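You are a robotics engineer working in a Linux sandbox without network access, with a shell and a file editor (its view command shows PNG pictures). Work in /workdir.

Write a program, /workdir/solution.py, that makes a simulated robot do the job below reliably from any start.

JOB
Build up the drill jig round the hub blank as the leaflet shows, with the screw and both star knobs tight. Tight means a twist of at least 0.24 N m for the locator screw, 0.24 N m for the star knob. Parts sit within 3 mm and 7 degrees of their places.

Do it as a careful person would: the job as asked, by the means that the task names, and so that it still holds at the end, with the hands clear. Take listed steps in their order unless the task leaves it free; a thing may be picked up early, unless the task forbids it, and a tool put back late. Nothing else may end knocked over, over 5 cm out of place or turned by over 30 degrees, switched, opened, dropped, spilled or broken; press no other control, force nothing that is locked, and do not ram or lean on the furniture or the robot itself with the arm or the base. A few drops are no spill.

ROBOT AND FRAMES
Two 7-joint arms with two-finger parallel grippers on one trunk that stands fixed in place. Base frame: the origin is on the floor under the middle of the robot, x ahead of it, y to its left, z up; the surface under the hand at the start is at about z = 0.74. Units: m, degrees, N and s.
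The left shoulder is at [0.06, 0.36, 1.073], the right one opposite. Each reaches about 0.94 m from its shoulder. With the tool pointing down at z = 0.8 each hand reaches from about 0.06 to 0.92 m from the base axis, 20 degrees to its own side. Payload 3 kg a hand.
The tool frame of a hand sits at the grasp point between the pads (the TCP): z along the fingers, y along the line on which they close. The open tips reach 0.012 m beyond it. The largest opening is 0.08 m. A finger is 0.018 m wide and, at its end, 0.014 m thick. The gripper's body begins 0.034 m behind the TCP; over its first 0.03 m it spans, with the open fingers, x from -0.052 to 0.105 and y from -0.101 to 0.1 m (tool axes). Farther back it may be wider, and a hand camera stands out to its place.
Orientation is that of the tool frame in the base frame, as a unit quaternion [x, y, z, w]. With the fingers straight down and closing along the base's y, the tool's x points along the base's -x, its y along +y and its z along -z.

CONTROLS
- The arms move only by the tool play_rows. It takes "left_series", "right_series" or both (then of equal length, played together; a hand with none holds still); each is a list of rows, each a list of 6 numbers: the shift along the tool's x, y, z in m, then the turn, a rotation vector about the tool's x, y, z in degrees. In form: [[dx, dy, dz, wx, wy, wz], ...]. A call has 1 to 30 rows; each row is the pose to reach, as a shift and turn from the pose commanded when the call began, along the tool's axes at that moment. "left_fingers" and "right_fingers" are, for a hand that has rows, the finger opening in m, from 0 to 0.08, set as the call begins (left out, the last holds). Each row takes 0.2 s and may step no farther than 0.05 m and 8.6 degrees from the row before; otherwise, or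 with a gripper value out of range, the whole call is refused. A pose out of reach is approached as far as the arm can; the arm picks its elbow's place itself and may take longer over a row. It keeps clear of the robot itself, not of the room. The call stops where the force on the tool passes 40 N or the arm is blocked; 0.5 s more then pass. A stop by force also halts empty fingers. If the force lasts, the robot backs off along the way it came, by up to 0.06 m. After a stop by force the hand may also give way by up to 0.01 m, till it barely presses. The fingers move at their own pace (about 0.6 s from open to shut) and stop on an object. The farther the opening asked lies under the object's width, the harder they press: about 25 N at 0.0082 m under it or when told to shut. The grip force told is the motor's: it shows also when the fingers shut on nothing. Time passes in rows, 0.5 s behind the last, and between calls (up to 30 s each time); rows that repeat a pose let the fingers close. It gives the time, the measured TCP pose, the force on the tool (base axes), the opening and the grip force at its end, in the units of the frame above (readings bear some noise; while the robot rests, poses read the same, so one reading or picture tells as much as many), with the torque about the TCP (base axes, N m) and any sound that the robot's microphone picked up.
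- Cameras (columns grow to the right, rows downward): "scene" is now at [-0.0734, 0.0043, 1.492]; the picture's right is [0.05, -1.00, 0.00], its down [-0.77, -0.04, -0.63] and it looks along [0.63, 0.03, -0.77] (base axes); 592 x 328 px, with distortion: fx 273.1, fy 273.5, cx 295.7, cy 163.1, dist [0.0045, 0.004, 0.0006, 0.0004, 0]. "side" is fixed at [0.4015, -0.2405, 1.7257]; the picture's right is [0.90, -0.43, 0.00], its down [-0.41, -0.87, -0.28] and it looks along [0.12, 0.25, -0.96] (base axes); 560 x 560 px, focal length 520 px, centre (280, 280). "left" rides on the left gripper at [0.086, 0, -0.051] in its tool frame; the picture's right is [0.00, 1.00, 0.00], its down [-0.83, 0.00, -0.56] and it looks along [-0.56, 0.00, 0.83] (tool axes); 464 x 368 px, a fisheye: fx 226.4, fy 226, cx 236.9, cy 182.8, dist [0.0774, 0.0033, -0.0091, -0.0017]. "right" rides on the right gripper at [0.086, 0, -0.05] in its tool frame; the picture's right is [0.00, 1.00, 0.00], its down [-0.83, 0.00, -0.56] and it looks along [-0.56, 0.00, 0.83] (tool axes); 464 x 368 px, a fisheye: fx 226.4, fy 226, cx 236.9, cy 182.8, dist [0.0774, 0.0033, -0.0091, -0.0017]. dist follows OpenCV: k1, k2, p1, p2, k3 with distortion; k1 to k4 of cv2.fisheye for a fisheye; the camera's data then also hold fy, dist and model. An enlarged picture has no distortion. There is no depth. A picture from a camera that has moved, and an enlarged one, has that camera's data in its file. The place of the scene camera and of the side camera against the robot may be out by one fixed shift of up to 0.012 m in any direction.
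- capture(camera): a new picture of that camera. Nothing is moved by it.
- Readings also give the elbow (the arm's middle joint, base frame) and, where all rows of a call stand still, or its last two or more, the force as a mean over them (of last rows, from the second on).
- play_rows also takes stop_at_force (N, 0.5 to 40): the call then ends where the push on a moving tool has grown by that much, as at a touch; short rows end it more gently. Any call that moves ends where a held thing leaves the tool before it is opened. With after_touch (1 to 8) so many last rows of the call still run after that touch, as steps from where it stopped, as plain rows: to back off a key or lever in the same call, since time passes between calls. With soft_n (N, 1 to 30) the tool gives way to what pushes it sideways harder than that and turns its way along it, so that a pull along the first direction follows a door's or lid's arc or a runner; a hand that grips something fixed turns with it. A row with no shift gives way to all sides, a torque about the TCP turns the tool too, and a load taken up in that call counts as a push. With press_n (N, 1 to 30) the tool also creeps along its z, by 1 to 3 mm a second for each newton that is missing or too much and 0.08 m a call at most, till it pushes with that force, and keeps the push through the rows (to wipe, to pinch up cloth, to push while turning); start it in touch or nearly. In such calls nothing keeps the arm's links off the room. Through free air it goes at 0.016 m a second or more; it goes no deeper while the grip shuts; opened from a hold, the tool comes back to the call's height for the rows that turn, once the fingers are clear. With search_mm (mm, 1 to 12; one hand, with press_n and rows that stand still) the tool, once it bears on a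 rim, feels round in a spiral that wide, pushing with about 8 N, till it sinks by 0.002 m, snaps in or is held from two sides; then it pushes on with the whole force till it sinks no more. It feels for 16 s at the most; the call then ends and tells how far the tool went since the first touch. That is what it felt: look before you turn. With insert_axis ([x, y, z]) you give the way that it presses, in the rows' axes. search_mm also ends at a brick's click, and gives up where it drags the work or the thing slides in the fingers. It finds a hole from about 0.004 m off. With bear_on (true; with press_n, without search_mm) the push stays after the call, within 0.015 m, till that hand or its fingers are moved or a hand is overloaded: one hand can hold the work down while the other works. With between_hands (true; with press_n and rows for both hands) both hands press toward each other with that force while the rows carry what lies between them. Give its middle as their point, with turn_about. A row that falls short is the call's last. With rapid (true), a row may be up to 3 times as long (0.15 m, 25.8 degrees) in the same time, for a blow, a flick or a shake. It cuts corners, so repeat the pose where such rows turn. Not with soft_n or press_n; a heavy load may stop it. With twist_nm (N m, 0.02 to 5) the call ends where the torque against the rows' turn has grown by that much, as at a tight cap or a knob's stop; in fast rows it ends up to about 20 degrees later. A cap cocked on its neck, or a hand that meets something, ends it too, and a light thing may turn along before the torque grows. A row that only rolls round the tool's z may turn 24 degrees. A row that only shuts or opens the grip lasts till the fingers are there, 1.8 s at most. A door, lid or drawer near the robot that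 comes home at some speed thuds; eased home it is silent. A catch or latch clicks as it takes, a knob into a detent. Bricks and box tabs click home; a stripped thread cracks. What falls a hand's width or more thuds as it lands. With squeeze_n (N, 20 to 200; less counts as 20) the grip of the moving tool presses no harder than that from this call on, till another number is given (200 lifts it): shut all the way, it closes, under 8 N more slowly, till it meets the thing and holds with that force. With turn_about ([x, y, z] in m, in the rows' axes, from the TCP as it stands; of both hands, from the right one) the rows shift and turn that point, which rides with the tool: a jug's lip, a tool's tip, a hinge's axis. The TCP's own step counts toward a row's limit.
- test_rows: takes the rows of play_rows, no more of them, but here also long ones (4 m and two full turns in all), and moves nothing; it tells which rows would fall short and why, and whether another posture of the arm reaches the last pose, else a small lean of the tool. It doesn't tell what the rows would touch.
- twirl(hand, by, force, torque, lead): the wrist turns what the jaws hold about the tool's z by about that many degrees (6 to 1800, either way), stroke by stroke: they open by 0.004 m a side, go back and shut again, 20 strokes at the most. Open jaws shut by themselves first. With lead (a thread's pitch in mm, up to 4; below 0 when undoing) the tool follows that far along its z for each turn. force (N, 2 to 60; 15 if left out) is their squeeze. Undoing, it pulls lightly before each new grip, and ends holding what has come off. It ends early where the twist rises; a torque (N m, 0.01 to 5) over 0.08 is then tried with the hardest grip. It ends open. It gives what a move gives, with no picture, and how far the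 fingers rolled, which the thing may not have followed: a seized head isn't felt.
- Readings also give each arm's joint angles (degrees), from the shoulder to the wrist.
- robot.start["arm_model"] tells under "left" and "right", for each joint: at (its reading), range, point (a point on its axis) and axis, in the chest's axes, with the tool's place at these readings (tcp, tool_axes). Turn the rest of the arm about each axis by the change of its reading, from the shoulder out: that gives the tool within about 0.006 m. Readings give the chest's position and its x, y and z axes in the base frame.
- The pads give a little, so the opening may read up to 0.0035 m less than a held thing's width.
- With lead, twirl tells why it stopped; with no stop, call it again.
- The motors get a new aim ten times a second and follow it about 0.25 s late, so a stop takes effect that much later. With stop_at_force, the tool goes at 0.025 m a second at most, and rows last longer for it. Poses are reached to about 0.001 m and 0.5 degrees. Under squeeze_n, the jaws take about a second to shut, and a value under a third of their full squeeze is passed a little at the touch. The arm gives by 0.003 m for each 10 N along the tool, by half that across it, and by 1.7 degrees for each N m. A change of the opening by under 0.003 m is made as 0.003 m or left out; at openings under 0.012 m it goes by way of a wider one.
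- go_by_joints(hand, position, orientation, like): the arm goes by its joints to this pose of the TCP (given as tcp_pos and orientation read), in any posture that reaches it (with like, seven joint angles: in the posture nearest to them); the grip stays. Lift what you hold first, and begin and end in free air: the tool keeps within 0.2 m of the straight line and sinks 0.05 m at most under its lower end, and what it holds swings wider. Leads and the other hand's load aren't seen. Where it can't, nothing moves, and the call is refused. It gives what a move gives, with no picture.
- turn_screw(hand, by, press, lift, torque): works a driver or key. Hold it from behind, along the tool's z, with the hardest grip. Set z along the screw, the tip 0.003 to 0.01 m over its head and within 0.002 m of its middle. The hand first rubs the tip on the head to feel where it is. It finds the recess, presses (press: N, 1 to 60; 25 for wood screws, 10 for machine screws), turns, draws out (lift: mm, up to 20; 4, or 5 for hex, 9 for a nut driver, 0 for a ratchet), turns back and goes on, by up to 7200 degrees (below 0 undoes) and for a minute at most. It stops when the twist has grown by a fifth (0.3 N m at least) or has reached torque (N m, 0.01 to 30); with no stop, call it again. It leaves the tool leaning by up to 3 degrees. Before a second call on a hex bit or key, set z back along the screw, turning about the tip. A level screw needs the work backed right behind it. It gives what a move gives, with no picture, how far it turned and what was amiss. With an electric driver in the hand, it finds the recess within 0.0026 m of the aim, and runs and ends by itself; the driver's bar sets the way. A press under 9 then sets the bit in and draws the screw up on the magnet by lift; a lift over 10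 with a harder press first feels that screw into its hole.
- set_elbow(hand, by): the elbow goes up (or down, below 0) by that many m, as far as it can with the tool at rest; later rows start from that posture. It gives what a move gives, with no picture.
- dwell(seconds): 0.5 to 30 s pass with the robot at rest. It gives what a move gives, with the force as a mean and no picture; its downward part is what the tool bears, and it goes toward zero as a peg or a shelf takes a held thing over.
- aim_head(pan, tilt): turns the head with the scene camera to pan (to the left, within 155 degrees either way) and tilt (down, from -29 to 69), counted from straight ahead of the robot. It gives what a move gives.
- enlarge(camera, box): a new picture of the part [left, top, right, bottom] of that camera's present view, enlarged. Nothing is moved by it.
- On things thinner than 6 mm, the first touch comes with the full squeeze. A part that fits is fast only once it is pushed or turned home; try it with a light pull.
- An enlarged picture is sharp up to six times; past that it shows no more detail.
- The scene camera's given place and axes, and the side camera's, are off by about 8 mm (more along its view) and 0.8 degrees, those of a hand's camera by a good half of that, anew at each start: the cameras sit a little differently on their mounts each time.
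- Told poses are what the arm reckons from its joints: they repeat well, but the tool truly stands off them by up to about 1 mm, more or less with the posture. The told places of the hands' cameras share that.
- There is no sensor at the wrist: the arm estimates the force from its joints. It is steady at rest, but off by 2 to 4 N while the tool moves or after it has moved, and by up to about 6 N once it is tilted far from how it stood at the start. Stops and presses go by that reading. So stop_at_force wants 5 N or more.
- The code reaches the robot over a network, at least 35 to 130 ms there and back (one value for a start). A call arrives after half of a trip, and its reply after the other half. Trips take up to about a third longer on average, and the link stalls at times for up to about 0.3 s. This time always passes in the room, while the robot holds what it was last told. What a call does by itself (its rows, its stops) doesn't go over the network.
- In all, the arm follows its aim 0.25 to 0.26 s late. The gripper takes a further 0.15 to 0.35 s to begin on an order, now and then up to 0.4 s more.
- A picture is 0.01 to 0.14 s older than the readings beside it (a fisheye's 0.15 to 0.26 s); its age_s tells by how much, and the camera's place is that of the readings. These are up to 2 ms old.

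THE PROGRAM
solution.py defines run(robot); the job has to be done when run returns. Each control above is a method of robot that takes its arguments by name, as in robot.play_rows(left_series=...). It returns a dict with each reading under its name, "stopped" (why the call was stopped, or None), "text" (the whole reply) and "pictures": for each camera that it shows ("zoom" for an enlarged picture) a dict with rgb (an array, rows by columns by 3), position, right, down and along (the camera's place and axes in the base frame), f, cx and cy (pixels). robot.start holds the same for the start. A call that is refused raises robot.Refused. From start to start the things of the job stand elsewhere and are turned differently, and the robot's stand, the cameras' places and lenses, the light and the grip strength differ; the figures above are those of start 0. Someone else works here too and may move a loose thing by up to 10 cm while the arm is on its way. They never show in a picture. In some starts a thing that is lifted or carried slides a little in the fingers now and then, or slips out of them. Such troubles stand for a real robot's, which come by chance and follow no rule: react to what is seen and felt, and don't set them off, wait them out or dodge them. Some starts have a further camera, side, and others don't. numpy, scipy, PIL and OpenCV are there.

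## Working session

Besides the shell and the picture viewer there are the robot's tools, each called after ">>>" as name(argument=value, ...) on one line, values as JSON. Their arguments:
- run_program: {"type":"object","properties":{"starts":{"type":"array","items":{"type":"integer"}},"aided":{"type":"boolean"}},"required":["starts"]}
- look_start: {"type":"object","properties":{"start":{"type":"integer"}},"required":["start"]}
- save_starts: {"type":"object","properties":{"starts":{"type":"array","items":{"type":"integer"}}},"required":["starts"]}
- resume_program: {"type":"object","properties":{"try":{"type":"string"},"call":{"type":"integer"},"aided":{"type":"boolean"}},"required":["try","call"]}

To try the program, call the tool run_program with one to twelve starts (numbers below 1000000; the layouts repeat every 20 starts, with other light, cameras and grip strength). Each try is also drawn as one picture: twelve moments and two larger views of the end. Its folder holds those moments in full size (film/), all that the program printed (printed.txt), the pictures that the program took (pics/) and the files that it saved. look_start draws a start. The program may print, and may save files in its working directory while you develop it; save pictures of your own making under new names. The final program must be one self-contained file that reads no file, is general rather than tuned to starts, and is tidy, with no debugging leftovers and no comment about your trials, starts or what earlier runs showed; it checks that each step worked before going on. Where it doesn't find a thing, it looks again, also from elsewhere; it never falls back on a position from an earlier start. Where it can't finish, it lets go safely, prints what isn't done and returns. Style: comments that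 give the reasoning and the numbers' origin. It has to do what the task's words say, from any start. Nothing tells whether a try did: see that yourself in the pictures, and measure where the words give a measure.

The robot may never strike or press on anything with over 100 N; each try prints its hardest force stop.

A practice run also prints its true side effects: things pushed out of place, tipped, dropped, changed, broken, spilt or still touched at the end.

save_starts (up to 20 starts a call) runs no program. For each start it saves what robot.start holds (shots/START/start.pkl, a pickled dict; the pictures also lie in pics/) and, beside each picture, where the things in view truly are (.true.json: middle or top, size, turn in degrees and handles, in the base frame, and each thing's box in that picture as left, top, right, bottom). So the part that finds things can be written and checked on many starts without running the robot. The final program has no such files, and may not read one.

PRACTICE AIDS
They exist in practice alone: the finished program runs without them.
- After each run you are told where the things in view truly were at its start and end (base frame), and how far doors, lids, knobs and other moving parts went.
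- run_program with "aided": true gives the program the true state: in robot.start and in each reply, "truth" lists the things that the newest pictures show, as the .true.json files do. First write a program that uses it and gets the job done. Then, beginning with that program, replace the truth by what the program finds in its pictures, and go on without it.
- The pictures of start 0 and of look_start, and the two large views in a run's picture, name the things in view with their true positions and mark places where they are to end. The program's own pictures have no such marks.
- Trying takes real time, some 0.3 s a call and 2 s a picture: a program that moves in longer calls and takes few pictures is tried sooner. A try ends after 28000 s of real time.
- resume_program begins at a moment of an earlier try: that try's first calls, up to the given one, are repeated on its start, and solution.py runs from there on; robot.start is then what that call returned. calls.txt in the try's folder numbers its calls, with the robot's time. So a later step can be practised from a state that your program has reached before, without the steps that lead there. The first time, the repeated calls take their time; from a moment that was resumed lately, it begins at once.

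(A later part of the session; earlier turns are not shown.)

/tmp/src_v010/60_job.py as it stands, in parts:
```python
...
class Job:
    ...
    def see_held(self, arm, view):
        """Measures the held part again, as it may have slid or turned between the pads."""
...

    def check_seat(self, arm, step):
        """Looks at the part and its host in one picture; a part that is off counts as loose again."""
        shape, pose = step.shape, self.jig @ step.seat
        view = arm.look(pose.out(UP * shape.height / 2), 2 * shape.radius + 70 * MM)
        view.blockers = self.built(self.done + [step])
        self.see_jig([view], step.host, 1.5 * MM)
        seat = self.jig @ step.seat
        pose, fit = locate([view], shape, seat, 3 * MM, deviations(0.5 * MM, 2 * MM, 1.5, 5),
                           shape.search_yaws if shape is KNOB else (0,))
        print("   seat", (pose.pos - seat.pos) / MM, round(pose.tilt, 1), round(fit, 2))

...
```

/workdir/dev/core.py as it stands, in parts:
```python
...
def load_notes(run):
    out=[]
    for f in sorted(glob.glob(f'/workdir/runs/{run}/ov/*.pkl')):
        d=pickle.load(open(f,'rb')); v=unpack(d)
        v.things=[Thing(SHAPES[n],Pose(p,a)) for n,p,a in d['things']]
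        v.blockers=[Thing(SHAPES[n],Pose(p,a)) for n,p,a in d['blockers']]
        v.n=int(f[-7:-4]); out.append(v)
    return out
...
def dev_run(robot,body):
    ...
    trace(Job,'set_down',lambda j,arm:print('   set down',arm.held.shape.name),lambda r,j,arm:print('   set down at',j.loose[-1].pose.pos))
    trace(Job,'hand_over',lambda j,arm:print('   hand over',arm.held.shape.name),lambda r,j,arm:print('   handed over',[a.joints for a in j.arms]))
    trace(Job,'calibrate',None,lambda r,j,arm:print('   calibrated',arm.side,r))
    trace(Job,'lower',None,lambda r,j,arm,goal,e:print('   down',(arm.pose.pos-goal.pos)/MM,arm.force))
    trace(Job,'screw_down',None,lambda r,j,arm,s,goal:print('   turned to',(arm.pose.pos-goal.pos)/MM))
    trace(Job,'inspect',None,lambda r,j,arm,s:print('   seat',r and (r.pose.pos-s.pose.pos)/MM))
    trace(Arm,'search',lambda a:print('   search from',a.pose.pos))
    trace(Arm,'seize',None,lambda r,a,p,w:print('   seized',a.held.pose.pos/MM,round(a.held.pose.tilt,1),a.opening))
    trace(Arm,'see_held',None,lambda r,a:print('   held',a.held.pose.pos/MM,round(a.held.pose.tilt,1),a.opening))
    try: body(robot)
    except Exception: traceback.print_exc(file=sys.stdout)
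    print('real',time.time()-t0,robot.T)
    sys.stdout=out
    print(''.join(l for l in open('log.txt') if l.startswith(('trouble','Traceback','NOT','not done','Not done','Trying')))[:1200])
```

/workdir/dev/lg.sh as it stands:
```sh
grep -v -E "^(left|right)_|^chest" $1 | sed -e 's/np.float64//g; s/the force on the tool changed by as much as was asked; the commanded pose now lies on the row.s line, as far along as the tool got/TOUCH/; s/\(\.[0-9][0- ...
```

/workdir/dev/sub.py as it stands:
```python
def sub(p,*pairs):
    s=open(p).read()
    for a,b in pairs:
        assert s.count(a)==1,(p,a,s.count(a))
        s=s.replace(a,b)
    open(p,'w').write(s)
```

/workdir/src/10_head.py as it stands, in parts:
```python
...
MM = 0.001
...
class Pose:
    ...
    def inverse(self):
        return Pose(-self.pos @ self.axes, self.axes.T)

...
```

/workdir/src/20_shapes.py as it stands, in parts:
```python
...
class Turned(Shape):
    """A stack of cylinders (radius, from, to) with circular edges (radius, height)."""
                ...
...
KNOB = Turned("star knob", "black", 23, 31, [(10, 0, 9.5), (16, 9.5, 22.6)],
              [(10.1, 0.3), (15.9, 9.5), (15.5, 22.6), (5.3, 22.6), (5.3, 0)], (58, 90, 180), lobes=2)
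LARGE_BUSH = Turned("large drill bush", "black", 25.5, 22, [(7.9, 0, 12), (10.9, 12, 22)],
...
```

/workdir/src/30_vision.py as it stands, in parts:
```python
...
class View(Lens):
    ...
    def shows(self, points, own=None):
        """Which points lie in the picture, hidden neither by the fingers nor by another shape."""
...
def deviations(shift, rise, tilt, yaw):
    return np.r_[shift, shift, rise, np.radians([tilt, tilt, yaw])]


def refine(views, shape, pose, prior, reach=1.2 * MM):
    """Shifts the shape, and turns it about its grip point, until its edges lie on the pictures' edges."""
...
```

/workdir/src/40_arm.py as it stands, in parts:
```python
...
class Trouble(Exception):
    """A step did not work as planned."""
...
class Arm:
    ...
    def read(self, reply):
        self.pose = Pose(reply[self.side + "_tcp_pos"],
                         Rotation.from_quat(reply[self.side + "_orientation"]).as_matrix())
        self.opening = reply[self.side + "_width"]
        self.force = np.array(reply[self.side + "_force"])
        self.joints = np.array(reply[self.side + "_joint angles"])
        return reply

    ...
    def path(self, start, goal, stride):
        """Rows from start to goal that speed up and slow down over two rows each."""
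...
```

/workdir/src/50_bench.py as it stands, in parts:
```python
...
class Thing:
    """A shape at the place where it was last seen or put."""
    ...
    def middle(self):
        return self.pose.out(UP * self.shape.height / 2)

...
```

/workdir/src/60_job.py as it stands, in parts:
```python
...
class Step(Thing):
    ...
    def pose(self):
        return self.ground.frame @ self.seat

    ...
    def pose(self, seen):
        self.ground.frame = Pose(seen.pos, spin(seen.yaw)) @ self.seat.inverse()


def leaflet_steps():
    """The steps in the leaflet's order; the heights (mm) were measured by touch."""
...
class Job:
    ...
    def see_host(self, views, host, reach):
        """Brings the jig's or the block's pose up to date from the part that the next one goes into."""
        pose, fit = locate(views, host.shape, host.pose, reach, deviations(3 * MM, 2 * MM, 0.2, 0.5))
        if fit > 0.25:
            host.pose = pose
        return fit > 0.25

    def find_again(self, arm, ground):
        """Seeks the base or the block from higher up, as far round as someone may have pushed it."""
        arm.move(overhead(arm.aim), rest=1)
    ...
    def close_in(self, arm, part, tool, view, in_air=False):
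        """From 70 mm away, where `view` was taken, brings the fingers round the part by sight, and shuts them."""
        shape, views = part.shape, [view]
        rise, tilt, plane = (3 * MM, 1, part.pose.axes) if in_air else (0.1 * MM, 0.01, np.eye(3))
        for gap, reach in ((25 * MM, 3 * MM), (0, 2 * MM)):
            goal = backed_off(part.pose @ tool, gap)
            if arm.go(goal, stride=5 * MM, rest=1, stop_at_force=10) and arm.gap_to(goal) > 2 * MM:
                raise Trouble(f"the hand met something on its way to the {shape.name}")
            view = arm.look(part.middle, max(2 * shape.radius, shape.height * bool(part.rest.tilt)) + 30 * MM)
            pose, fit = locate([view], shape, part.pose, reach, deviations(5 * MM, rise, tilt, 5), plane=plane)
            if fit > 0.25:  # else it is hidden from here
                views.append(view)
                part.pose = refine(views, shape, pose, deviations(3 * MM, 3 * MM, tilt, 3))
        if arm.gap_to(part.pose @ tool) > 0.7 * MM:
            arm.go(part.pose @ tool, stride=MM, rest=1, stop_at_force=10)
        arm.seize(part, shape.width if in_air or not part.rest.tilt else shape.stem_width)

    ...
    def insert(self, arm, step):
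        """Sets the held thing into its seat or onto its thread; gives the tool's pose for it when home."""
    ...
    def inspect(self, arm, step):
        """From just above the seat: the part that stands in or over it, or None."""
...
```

View /tmp/m.png

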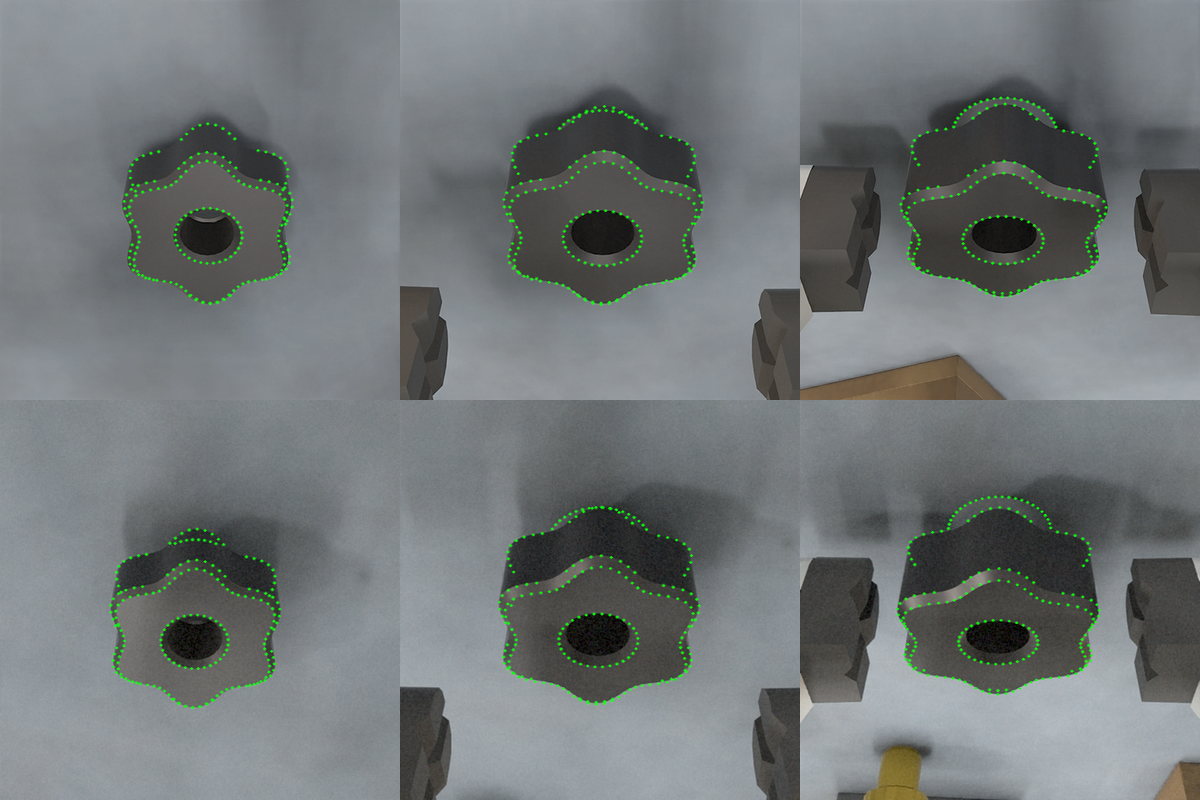

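```bash
cd /workdir && python3 - <<'E'
import sys; sys.path.insert(0,'dev')
from sub import sub
s=open('src/20_shapes.py').read()
a=s.index('KNOB = Turned'); b=s.index('LARGE_BUSH = ')
s=s[:a]+'''KNOB = Turned("star knob", "black", 23, 31, [(10, 0, 9.7), (16.2, 9.7, 22.6)],
              [(10.1, 0.3), (16.25, 9.7), (16.25, 21.4), (15.1, 22.6), (6.5, 22.6), (5.3, 0)], (58, 90, 180), 1.6)
'''+s[b:]
open('src/20_shapes.py','w').write(s)
sub('src/60_job.py',
('''            if fit > 0.25:  # else it is hidden from here
                views.append(view)
                part.pose = refine(views, shape, pose, deviations(3 * MM, 3 * MM, tilt, 3))
''','''            if fit > 0.25:
                views.append(view)
                part.pose = refine(views, shape, pose, deviations(3 * MM, 3 * MM, tilt, 3))
            elif gap:  # in the last look a neighbour may hide it
                raise Trouble(f"the {shape.name} is not where it was")
'''))
E
cat > /tmp/t.py <<'E'
exec(open('/workdir/dev/core.py').read())
class FA:
    def __init__(s,v): s.v=v; s.pose=v.tool
    def look(s,*a): return s.v
    def check_hold(s): pass
m0=match; last=[0]
def match(*a,**k): last[0]=m0(*a,**k); return last[0]
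for run in ('010_start200','010_start201','010_start205','010_start216'):
    N=load_notes(run); res=[]; res2=[]; res3=[]
    job=Job.__new__(Job); steps_=leaflet_steps(); i=1
    for k,v in enumerate(N):
        if v.tag=='check_seat':
            st=steps_[i]; job.done=steps_[:i]; i+=1
            st.host.pose=N[k-1].things[0].pose; fr=st.ground.frame
            r=job.inspect(FA(v),st)
            res.append((st.shape.name[:8],round(last[0],2),r and ((r.pose.pos-st.pose.pos)/MM).round(1).tolist()))
            # the same seat while still empty: from the previous step's check
            if i<len(steps_):
                nx=steps_[i]; job.done=steps_[:i]
                if v.shows(nx.middle[None]).all():
                    r=job.inspect(FA(v),nx); res2.append((nx.shape.name[:8],round(last[0],2)))
        if v.tag=='see_held' and N[k-1].tag=='pick' :
            sh,p=N[k-1].things[0]; a=FA(v); hold=N[k-1].tool.inverse()@p; hold.pos[1]=0
            a.held=Thing(sh,hold); v.blockers=[]; Arm.see_held(a)
            res3.append((sh.name[:8],((a.held.pose.pos-hold.pos)/MM).round(1).tolist(),round(180-a.held.pose.tilt,1),round(m0([v],sh,v.tool@a.held.pose),2)))
    for r in (res,res2,res3): print(str(r).replace('np.float64','').replace("'",""))
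E
python3 /tmp/t.py
```

```text
[(centre l, (0.64), [0.0, 0.6, -0.1]), (locator , (0.88), [-1.1, -0.2, -0.5]), (rest but, (0.59), [-0.2, 0.2, -0.5]), (rest but, (0.74), [-0.0, -0.1, 1.1]), (rest but, (0.57), [-0.0, -0.9, 1.9]), (hub blan, (0.67), [-0.1, 0.4, 0.9]), (spacer s, (0.5), [-0.1, -0.1, 0.9]), (spacer s, (0.64), [-0.1, -0.1, 1.1]), (bush pla, (0.83), [-0.8, 0.2, -0.5]), (star kno, (0.64), [0.7, -0.6, 2.2]), (star kno, (0.66), [-0.2, 0.6, 2.6]), (large dr, (0.81), [-0.0, 0.4, 0.6]), (large dr, (0.81), [-0.2, 0.4, 1.4]), (small dr, (0.86), [0.3, -1.0, -0.3]), (small dr, (0.71), [-0.1, -0.1, 1.1])]
[(rest but, (0.14)), (rest but, (0.33))]
[(centre l, [-0.4, 0.8, -0.3], (0.2), (0.67)), (locator , [-0.0, -0.1, -0.0], (0.3), (0.59)), (hex key, [-1.6, 0.6, 6.9], (0.2), (0.53)), (rest but, [-0.1, -0.7, 3.3], (0.3), (0.63)), (rest but, [0.2, 0.8, 0.5], (0.1), (0.65)), (rest but, [-0.5, -0.0, -0.5], (0.2), (0.63)), (hub blan, [0.7, 0.8, 0.6], (0.2), (0.69)), (spacer s, [0.0, -0.7, -0.0], (0.2), (0.34)), (spacer s, [-0.1, 0.6, 2.2], (0.3), (0.62)), (bush pla, [0.3, 0.7, -0.3], (0.0), (0.83)), (star kno, [0.3, -1.0, -0.0], (0.1), (0.61)), (star kno, [0.4, 0.5, 2.6], (0.2), (0.67)), (large dr, [0.1, -1.0, -0.0], (0.1), (0.63)), (large dr, [-0.2, -0.9, 0.1], (10.1), (0.66)), (large dr, [-0.1, -1.1, -0.0], (0.2), (0.61)), (small dr, [-0.0, 0.6, -0.0], (0.2), (0.59)), (small dr, [0.1, -0.7, 0.2], (0.3), (0.54))]
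[(centre l, (0.64), [0.3, 0.2, 0.1]), (locator , (0.85), [-0.8, 0.8, 2.2]), (rest but, (0.69), [1.0, 0.2, 0.0]), (rest but, (0.78), [-0.0, 0.8, 1.3]), (rest but, (0.61), [-0.1, -0.8, 2.0]), (hub blan, (0.64), [-0.2, 0.1, 1.1]), (spacer s, (0.69), [0.1, 0.9, 1.1]), (spacer s, (0.61), [-0.1, -0.1, 0.3]), (bush pla, (0.81), [-0.4, -0.6, -1.1]), (star kno, (0.66), [0.1, 0.6, 1.0]), (star kno, (0.65), [0.1, -0.1, 2.0]), (large dr, (0.81), [-0.0, 0.1, 0.8])]
[(rest but, (0.18)), (rest but, (0.35))]
[(large dr, [0.2, 0.2, 0.3], (9.9), (0.64)), (centre l, [-0.4, 0.8, 0.3], (0.1), (0.41)), (locator , [-0.2, -0.5, 0.0], (0.1), (0.75)), (hex key, [-3.3, 0.4, -0.1], (1.4), (0.81)), (rest but, [-0.8, 0.4, -0.8], (0.3), (0.72)), (rest but, [0.3, 0.4, 0.3], (0.1), (0.64)), (rest but, [0.2, 0.4, 0.2], (0.3), (0.66)), (hub blan, [0.6, -0.2, 0.0], (0.2), (0.68)), (spacer s, [0.2, 0.1, 0.2], (10.1), (0.53)), (spacer s, [0.3, 0.3, 0.2], (0.1), (0.58)), (spacer s, [0.1, 0.7, 0.5], (10.1), (0.51)), (spacer s, [0.1, -0.0, -0.4], (0.2), (0.37)), (bush pla, [0.7, 0.1, -0.5], (0.2), (0.79)), (star kno, [0.7, 0.3, -0.4], (0.3), (0.68)), (star kno, [0.3, 0.7, -0.2], (0.1), (0.65)), (large dr, [0.1, 0.7, -0.0], (0.1), (0.63))]
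[(centre l, (0.63), [-0.1, -0.2, -0.2]), (locator , (0.69), [0.1, -0.1, 0.9]), (rest but, (0.62), [-0.2, 0.4, 0.4]), (rest but, (0.64), [-0.2, 0.8, 1.6]), (rest but, (0.56), [-0.1, -0.9, 1.3]), (hub blan, (0.65), [0.0, 0.2, 1.0]), (spacer s, (0.58), [-0.0, 0.7, 0.1]), (spacer s, (0.56), [-0.7, -0.8, 1.5]), (bush pla, (0.82), [0.6, -0.2, -0.7]), (star kno, (0.68), [-0.9, 0.5, 2.1]), (star kno, (0.63), [-0.4, -0.7, 2.0]), (large dr, (0.82), [-0.2, -1.2, 1.0]), (large dr, (0.78), [0.1, 1.3, 0.9]), (small dr, (0.72), [-0.2, 0.7, 2.5]), (small dr, (0.68), [0.3, -0.6, 2.6])]
[(rest but, (0.11)), (rest but, (0.12)), (rest but, (0.23))]
[(centre l, [-0.7, 0.5, 0.1], (0.2), (0.62)), (locator , [0.5, -0.4, 0.5], (0.0), (0.64)), (hex key, [-1.8, 0.1, -0.2], (0.3), (0.79)), (rest but, [0.0, 0.6, 3.0], (0.0), (0.66)), (rest but, [-0.0, 0.5, 0.1], (0.2), (0.63)), (rest but, [-0.1, -0.4, 0.1], (0.2), (0.58)), (hub blan, [1.1, 0.7, 0.5], (0.2), (0.71)), (spacer s, [-0.1, -0.2, -0.1], (0.2), (0.46)), (spacer s, [0.1, -0.1, -0.9], (0.3), (0.49)), (bush pla, [-0.1, -0.0, -0.4], (0.1), (0.77)), (star kno, [-0.6, 0.2, 1.6], (3.1), (0.67)), (star kno, [-0.1, -0.2, -0.6], (0.0), (0.62)), (large dr, [-0.1, 0.6, 2.6], (0.3), (0.62)), (large dr, [-0.3, -0.1, -0.1], (0.2), (0.5)), (small dr, [0.1, 0.4, 0.2], (0.1), (0.57)), (small dr, [0.0, -0.4, 0.0], (0.2), (0.59))]
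[(centre l, (0.68), [0.0, -0.2, -0.3]), (locator , (0.83), [0.7, -0.0, 1.7]), (rest but, (0.62), [-0.1, -0.1, 0.0]), (rest but, (0.66), [0.2, -0.1, 0.5]), (rest but, (0.59), [0.1, -0.0, 1.1]), (hub blan, (0.69), [-0.7, 0.0, 1.0]), (spacer s, (0.58), [0.0, 0.8, 1.1]), (spacer s, (0.54), [0.5, -0.5, 1.5]), (bush pla, (0.84), [-0.1, -0.7, -0.8]), (star kno, (0.71), [0.6, 1.5, 1.6])]
[(rest but, (0.08))]
[(centre l, [-0.1, -0.2, 0.2], (0.2), (0.63)), (locator , [-0.3, -0.2, -0.1], (0.1), (0.75)), (hex key, [-1.9, -0.1, -0.3], (0.2), (0.82)), (rest but, [-0.3, -0.0, -0.1], (0.3), (0.65)), (rest but, [-0.5, -0.0, -0.2], (0.0), (0.7)), (rest but, [-0.3, 0.8, -0.1], (0.1), (0.49)), (hub blan, [-0.3, -0.1, -0.0], (0.1), (0.76)), (spacer s, [0.6, -0.3, 0.1], (0.2), (0.58)), (spacer s, [-0.3, -0.1, 0.2], (19.9), (0.5)), (spacer s, [-0.5, 0.0, -0.6], (9.9), (0.43)), (spacer s, [-0.1, -0.2, 0.1], (0.3), (0.51)), (bush pla, [-0.1, 0.1, -1.5], (0.0), (0.79)), (star kno, [-0.1, -0.1, -0.9], (0.3), (0.58))]
```

```bash
cd /workdir; ls; wc -l src/*.py dev/*.py; cat src/10_head.py
```

```text
alltruth.pkl
dev
pics
runs
shots
solution.py
src
start0
  117 src/10_head.py
  276 src/20_shapes.py
  267 src/30_vision.py
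  200 src/40_arm.py
  154 src/50_bench.py
  540 src/60_job.py
   66 dev/cal0.py
  128 dev/core.py
   54 dev/lib0.py
    2 dev/main.py
   15 dev/mont.py
    6 dev/sub.py
 1825 total
"""Builds up the hub drill jig as its leaflet shows.

Lengths are in metres and angles in degrees unless a name says otherwise.
"""
import itertools
from functools import cached_property

import cv2
import numpy as np
from scipy import ndimage
from scipy.optimize import least_squares
from scipy.spatial.transform import Rotation

MM = 0.001
TABLE = 0.74  # the bench top, as the task gives it
UP = np.array([0.0, 0.0, 1.0])
DOWN = np.diag([-1.0, 1.0, -1.0])  # the tool's axes: fingers down, closing along y


def turn(vector):
    """Matrix of a rotation vector given in degrees."""
    return Rotation.from_rotvec(vector, degrees=True).as_matrix()


def turn_vector(matrix):
    return Rotation.from_matrix(matrix).as_rotvec(degrees=True)


def spin(angle):
    return turn(UP * angle)


def length(vector):
    return np.linalg.norm(vector, axis=-1)


def unit(vector):
    return vector / np.maximum(length(vector), 1e-12)[..., None]


def swing(a, b):
    """The shortest rotation that takes direction a to direction b."""
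    axis = np.cross(a, b)
    return turn(unit(axis) * np.degrees(np.arctan2(length(axis), a @ b)))


def heading(vector):
    return np.degrees(np.arctan2(vector[1], vector[0]))


def wrap(angle, period=360.0):
    return (angle + period / 2) % period - period / 2


def grid(*axes):
    return np.stack(np.meshgrid(*axes, indexing="ij"), -1).reshape(-1, len(axes))


def steps(reach, step):
    """Evenly spaced values from -reach to reach."""
    count = int(round(reach / step))
    return np.arange(-count, count + 1) * step


class Pose:
    """Place and axes of a hand, a camera or a part."""

    def __init__(self, pos, axes=None):
        self.pos = np.array(pos, float)
        self.axes = np.eye(3) if axes is None else np.array(axes, float)

    def __matmul__(self, other):
        return Pose(self.out(other.pos), self.axes @ other.axes)

    def inverse(self):
        return Pose(-self.pos @ self.axes, self.axes.T)

    def out(self, points):
        return np.asarray(points) @ self.axes.T + self.pos

    def into(self, points):
        return (np.asarray(points) - self.pos) @ self.axes

    def moved(self, shift):
        return Pose(self.pos + shift, self.axes)

    def raised(self, height):
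        return self.moved(UP * height)

    def spun(self, angle, point=(0, 0, 0)):
        """Turned about the vertical through a point of its own."""
        pivot = self.out(point)
        return Pose(pivot + spin(angle) @ (self.pos - pivot), spin(angle) @ self.axes)

    def at_height(self, z):
        return self.raised(z - self.pos[2])

    def matches(self, other, distance=MM, angle=0.5):
        return length(self.pos - other.pos) < distance and length(turn_vector(self.axes @ other.axes.T)) < angle

    def nudged(self, step):
        """Shifted by step[:3] and turned about its origin by step[3:] (radians)."""
        return Pose(self.pos + step[:3], turn(np.degrees(step[3:])) @ self.axes)

    @property
    def axis(self):
        return self.axes[:, 2]

    @property
    def yaw(self):
        return heading(self.axes[:, 0])

    @property
    def tilt(self):
        return np.degrees(np.arccos(np.clip(self.axis[2], -1, 1)))
```

```bash
cd /workdir; cat src/20_shapes.py
```

```text
# ---------------------------------------------------------------------------
# Shapes. A shape gives the edges that a camera at `eye` sees of it, as points
# with tangents in its own frame: origin under its middle, z up when it stands.
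# All sizes were measured in calibrated close-ups and are written in mm.
# ---------------------------------------------------------------------------

def loop(points):
    return points, unit(np.roll(points, -1, 0) - np.roll(points, 1, 0))


def ring(radius, height, centre=(0, 0), lobes=0.0):
    """A level circle, or with `lobes` the wavy rim of a six-pointed star."""
    count = int(np.clip(radius / MM * 5, 24, 72))
    angle = np.arange(count) * 2 * np.pi / count
    reach = radius + lobes * np.cos(6 * angle)
    return loop(np.c_[centre[0] + reach * np.cos(angle), centre[1] + reach * np.sin(angle),
                      np.full(count, height)])


def line(start, end, spacing=1.5 * MM):
    start, end = np.array(start, float), np.array(end, float)
    count = int(np.clip(length(end - start) / spacing, 3, 24))
    share = (np.arange(count)[:, None] + 0.5) / count
    return start + share * (end - start), np.tile(unit(end - start), (count, 1))


def flanks(eye, radius, low, high, centre=(0, 0)):
    """The two lines that bound an upright cylinder against its background."""
    towards = eye[:2] - centre
    if length(towards) < 1.5 * radius:
        return []
    half = np.arccos(radius / length(towards))
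    angles = np.radians(heading(towards)) + np.array([-half, half])
    feet = np.asarray(centre) + radius * np.c_[np.cos(angles), np.sin(angles)]
    return [line([*foot, low], [*foot, high]) for foot in feet]


def behind_cylinder(points, eye, radius, low, high, centre=(0, 0)):
    """Which points an upright cylinder hides; it is taken a little small to spare its own edges."""
    radius, low, high = radius - 0.3 * MM, low + 0.1 * MM, high - 0.1 * MM
    ray = eye - points + 1e-9
    cuts = (np.array([low, high]) - points[:, 2:]) / ray[:, 2:]
    enter, leave = np.maximum(cuts.min(1), 0), np.minimum(cuts.max(1), 1)
    start, run = points[:, :2] - centre, ray[:, :2]
    nearest = np.clip(-(start * run).sum(1) / (run * run).sum(1), enter, leave)
    return (enter < leave) & (length(start + nearest[:, None] * run) < radius)


def behind_box(points, eye, low, high):
    ray = eye - points + 1e-9
    first, second = (low - points) / ray, (high - points) / ray
    enter = np.maximum(np.minimum(first, second).max(1), 0)
    return enter < np.minimum(np.maximum(first, second).min(1), 1)


def rectangle(half, height):
    corners = [np.r_[half * signs, height] for signs in ((1, 1), (1, -1), (-1, -1), (-1, 1))]
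    return [line(a, b) for a, b in zip(corners, corners[1:] + corners[:1])]


def disc(radius, height, centre=(0, 0)):
    """Points all over a level disc, some 4 mm apart."""
    return np.vstack([ring(r, height, centre)[0] for r in np.arange(radius, 0, -4 * MM)])


class Shape:
    cylinders = ()  # (radius, from, to[, centre]) of what hides things behind it
    grip = width = 0.0  # the TCP's height over its foot, and the fingers' opening, when it is held
    grip_yaws = seat_yaws = np.arange(0, 360, 10)  # the ways the hand may be turned against it, and it in its seat
    pitches = (0, 10, -10, 20, -20, 30, -30)  # the ways the hand may lean about its closing line
    lobes = 0.0
    sway = 0.3  # the tilt between the pads that a picture of it can tell
    search_yaws = (0,)  # the turns at which it looks different
    tilts = ()  # how it may lie when it has fallen: on a side of the convex hull of its `profile`

    @property
    def opening(self):
        """The fingers' opening that leaves 5 mm on each side of it."""
        return self.width + 3 * self.lobes + 10 * MM

    @property
    def blob_height(self):
        """The height of the middle of its painted patch in a picture."""
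        return 0.6 * self.height

    @cached_property
    def rests(self):
        """The poses in which it can rest on a level, upright first, with its patch over the origin."""
        rests = [Pose(np.zeros(3))]
        for axes in (turn([tilt, 0, 0]) for tilt in self.tilts):
            depth = (self.profile @ [axes[2, 1], -axes[2, 2]]).max()
            rests.append(Pose([0, -axes[1, 2] * self.blob_height, depth], axes))
        return rests

    def looks(self, pose):
        """The turns about the vertical at which it looks different when it rests like this."""
        return np.arange(0, 360, 10) if 30 < pose.tilt < 150 else self.search_yaws

    def skin(self):
        """Points on what a hand coming from above could touch."""
        return np.vstack([disc(radius, high, *centre) for radius, _, high, *centre in self.cylinders])

    def hides(self, points, eye):
        hidden = np.zeros(len(points), bool)
        for cylinder in self.cylinders:
            hidden |= behind_cylinder(points, eye, *cylinder)
        return hidden

    def edges(self, eye):
        points, tangents = (np.concatenate(column) for column in zip(*self.curves(eye)))
        seen = ~self.hides(points, eye)
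        return points[seen], tangents[seen]


class Turned(Shape):
    """A stack of cylinders (radius, from, to) with circular edges (radius, height)."""

    def __init__(self, name, paint, grip, width, stack, rings, tilts=(), lobes=0.0):
        self.name, self.paint, self.tilts, self.lobes = name, paint, tilts, lobes * MM
        self.grip, self.width = grip * MM, width * MM
        if lobes:
            self.grip_yaws = np.arange(0, 360, 60)  # two lobes on each pad
            self.search_yaws = steps(30, 5)
        self.stack = np.array(stack) * MM
        self.height = self.stack[-1, 2]
        widest = self.stack[:, 0].max()
        self.radius = widest + self.lobes
        self.rings = [ring(r, h, lobes=self.lobes * (r > 0.8 * widest)) for r, h in np.array(rings) * MM]
        self.cylinders = [(r - self.lobes * (r == widest) / 2, low, high) for r, low, high in self.stack]
        self.smooth = [row for row in self.stack if not (lobes and row[0] == widest)]
        self.profile = np.vstack([self.stack[:, [0, 1]], self.stack[:, [0, 2]]])
        # A fallen part is taken by its lowest cylinder, which leaves its usual grip free for the other hand.
        self.stem_width = 2 * self.stack[0, 0]
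        self.stem_end = min(self.grip - 15.5 * MM, self.stack[0, 2] - 2 * MM)

    def curves(self, eye):
        return self.rings + [flank for row in self.smooth for flank in flanks(eye, *row)]


def level(radius, angle, height=0.0):
    return np.array([radius * np.cos(np.radians(angle)), radius * np.sin(np.radians(angle)), height])


class Base(Shape):
    """The jig's base; its x points from the recess to the single rear hole, the studs lie on y."""
    name, paint = "jig base", "steel"
    half = np.array([55, 90]) * MM
    height, stud_top, stud_radius = 20 * MM, 86.4 * MM, 5 * MM
    holes = [level(36 * MM, angle, 20 * MM) for angle in (0, 120, 240)]
    studs = [level(72 * MM, angle) for angle in (90, -90)]
    cylinders = [(5 * MM, 20 * MM, 86 * MM, stud[:2]) for stud in studs]

    def curves(self, eye):
        curves = rectangle(self.half, self.height) + [ring(12.6 * MM, self.height)]
        curves += [ring(4.3 * MM, self.height, hole[:2]) for hole in self.holes]
        for stud in self.studs:
            curves += flanks(eye, self.stud_radius, self.height, self.stud_top - 14 * MM, stud[:2])
            curves += [ring(4.1 * MM, self.stud_top, stud[:2])]
        return curves

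    def skin(self):
        top = grid(steps(self.half[0], 5 * MM), steps(self.half[1], 5 * MM), [self.height])
        return np.vstack([top, super().skin()])


class Plate(Shape):
    """The bush plate: a rhombus with round corners, long along y, with a handle in its middle."""
    name, paint = "bush plate", "red"
    thickness, height, radius, grip, width = np.array([12, 37, 87, 30, 20]) * MM
    grip_yaws = seat_yaws = np.array([0, 180])  # so that the hand's camera sees both stud holes
    search_yaws = steps(90, 4)
    blob_height = thickness
    large_holes = [level(35 * MM, angle, 12 * MM) for angle in (135, -45)]
    small_holes = [level(35 * MM, angle, 12 * MM) for angle in (45, -135)]
    cylinders = [(9 * MM, 12 * MM, 26 * MM), (10 * MM, 26 * MM, 36 * MM)]

    def __init__(self):
        # The rim is the hull of three circles: its reach in a direction is the largest of theirs.
        angle = np.radians(np.arange(0, 360, 2))
        self.normals = np.c_[np.cos(angle), np.sin(angle)]
        circles = np.array([(0, 72, 15), (0, -72, 15), (0, 0, 52)]) * MM
        reaches = self.normals @ circles[:, :2].T + circles[:, 2]
        self.reach, touched = reaches.max(1), circles[reaches.argmax(1)]
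        hull = touched[:, :2] + touched[:, 2:] * self.normals
        hull = np.vstack([hull, hull[:1]])
        run = np.r_[0, np.cumsum(length(np.diff(hull, axis=0)))]
        even = np.linspace(0, run[-1], 120, endpoint=False)
        self.rim = np.c_[np.interp(even, run, hull[:, 0]), np.interp(even, run, hull[:, 1])]

    def curves(self, eye):
        curves = [loop(np.c_[self.rim, np.full(len(self.rim), self.thickness)])]
        for holes, radius in ((self.large_holes, 8.7), (self.small_holes, 6.7), (Base.studs, 5.8)):
            curves += [ring(radius * MM, self.thickness, hole[:2]) for hole in holes]
        return curves + flanks(eye, *self.cylinders[1])

    def skin(self):
        top = np.vstack([self.rim * share for share in np.arange(1, 0.2, -0.1)])
        return np.vstack([np.c_[top, np.full(len(top), self.thickness)], super().skin()])

    def hides(self, points, eye):
        hidden = super().hides(points, eye)
        for height in (0, self.thickness - 0.1 * MM):
            share = (height - points[:, 2]) / (eye[2] - points[:, 2])
            crossing = points[:, :2] + share[:, None] * (eye - points)[:, :2]
            hidden |= (share > 0) & (crossing @ self.normals.T < self.reach).all(1)
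        return hidden


class Key(Shape):
    """The hex key, standing on its tip: a shaft under a T-handle with round edges that lies along x."""
    name, paint = "hex key", "yellow"
    height, radius, grip, width, rounding = np.array([114, 37, 102, 16, 4]) * MM
    half = np.array([36.75, 8, 9.4]) * MM  # of the handle
    tip = 3 * MM  # its height when the key stands in its block
    grip_yaws, pitches, sway = np.array([0, 180]), (0,), 1.5
    search_yaws = steps(90, 6)
    blob_height = height - half[2]
    tilts, profile = (87,), np.array([(3, 3), (8, 99)]) * MM
    stem_width, stem_end = np.array([6, 78]) * MM

    def curves(self, eye):
        curves = flanks(eye, 3.1 * MM, self.tip, 80 * MM)
        for angle in range(0, 360, 60):  # the sides of the six-sided tip that face the camera
            if level(1, angle + 30) @ eye > 0:
                curves.append(line(*(level(3.46 * MM, a, self.tip) for a in (angle, angle + 60)), 0.6 * MM))
        middle = UP * (self.height - self.half[2])
        core = self.half - self.rounding
        for along, first, second in (np.roll(np.eye(3), k, 0) for k in range(3)):
            for a, b in itertools.product((first, -first), (second, -second)):
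                edge = middle + (a + b) * core
                out = unit(np.cross(along, eye - edge))
                out *= np.sign(out @ a)
                if out @ b > 0:  # only then does this round edge bound the handle against its background
                    edge = edge + out * self.rounding
                    curves.append(line(edge - along * core, edge + along * core))
        return curves

    def hides(self, points, eye):
        middle, inner = UP * (self.height - self.half[2]), self.half - 0.5 * self.rounding
        return behind_box(points, eye, middle - inner, middle + inner)

    def skin(self):
        return grid(steps(self.half[0], 4 * MM), steps(self.half[1], 4 * MM), [self.height])


class Block(Shape):
    """The square block in whose middle the key stands."""
    name = "key's block"
    half, height = np.array([30, 30]) * MM, 40 * MM
    search_yaws = steps(45, 3)

    def curves(self, eye):
        return rectangle(self.half, self.height)


# The open tips reach 12 mm past the TCP; each grip height leaves them 1 to 4 mm over the
# surface below the gripped stretch once the part is in place.
BASE, PLATE, KEY, BLOCK = Base(), Plate(), Key(), Block()
LOCATOR = Turned("centre locator", "steel", 24, 24, [(12, 0, 24.3), (10.1, 24.3, 27)],
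                 [(12, 1), (12, 24.3), (10.1, 27), (4.4, 27), (4.4, 0)], (90, 180))
SCREW = Turned("locator screw", "black", 49.5, 13, [(4, 0, 35), (9, 35, 35.6), (6.5, 35.6, 42.6)],
               [(4, 0.7), (9, 35.3), (6.4, 42.6), (3.8, 42.6)], (82, 110, 180))
BUTTON = Turned("rest button", "blue", 23, 18, [(3.9, 0, 9), (9, 9, 17), (8, 17, 18.6)],
                [(3.7, 0.4), (9, 9), (8, 18.6)], (60, 90, 180))
HUB = Turned("hub blank", "steel", 25, 40, [(46, 0, 9.8), (20, 9.8, 28)],
             [(46, 0.5), (46, 9.8), (20.2, 9.8), (20.1, 28), (12.4, 28), (12.4, 0)])
SLEEVE = Turned("spacer sleeve", "steel", 39, 22, [(11, 0, 41), (10.2, 41, 42)],
                [(11, 1), (11, 41), (10.2, 42), (5.4, 42), (5.4, 0)], (90,))
KNOB = Turned("star knob", "black", 23, 31, [(10, 0, 9.7), (16.2, 9.7, 22.6)],
              [(10.1, 0.3), (16.25, 9.7), (16.25, 21.4), (15.1, 22.6), (6.5, 22.6), (5.3, 0)], (58, 90, 180), 1.6)
LARGE_BUSH = Turned("large drill bush", "black", 25.5, 22, [(7.9, 0, 12), (10.9, 12, 22)],
                    [(7.4, 0.7), (10.9, 12), (10.9, 22), (4.5, 22), (4.5, 0)], (76, 90, 180))
SMALL_BUSH = Turned("small drill bush", "brass", 25.5, 18, [(5.9, 0, 12), (8.9, 12, 22)],
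                    [(5.6, 0.9), (8.9, 12), (8.9, 22), (2.5, 22), (2.5, 0)], (76, 90, 180))
```

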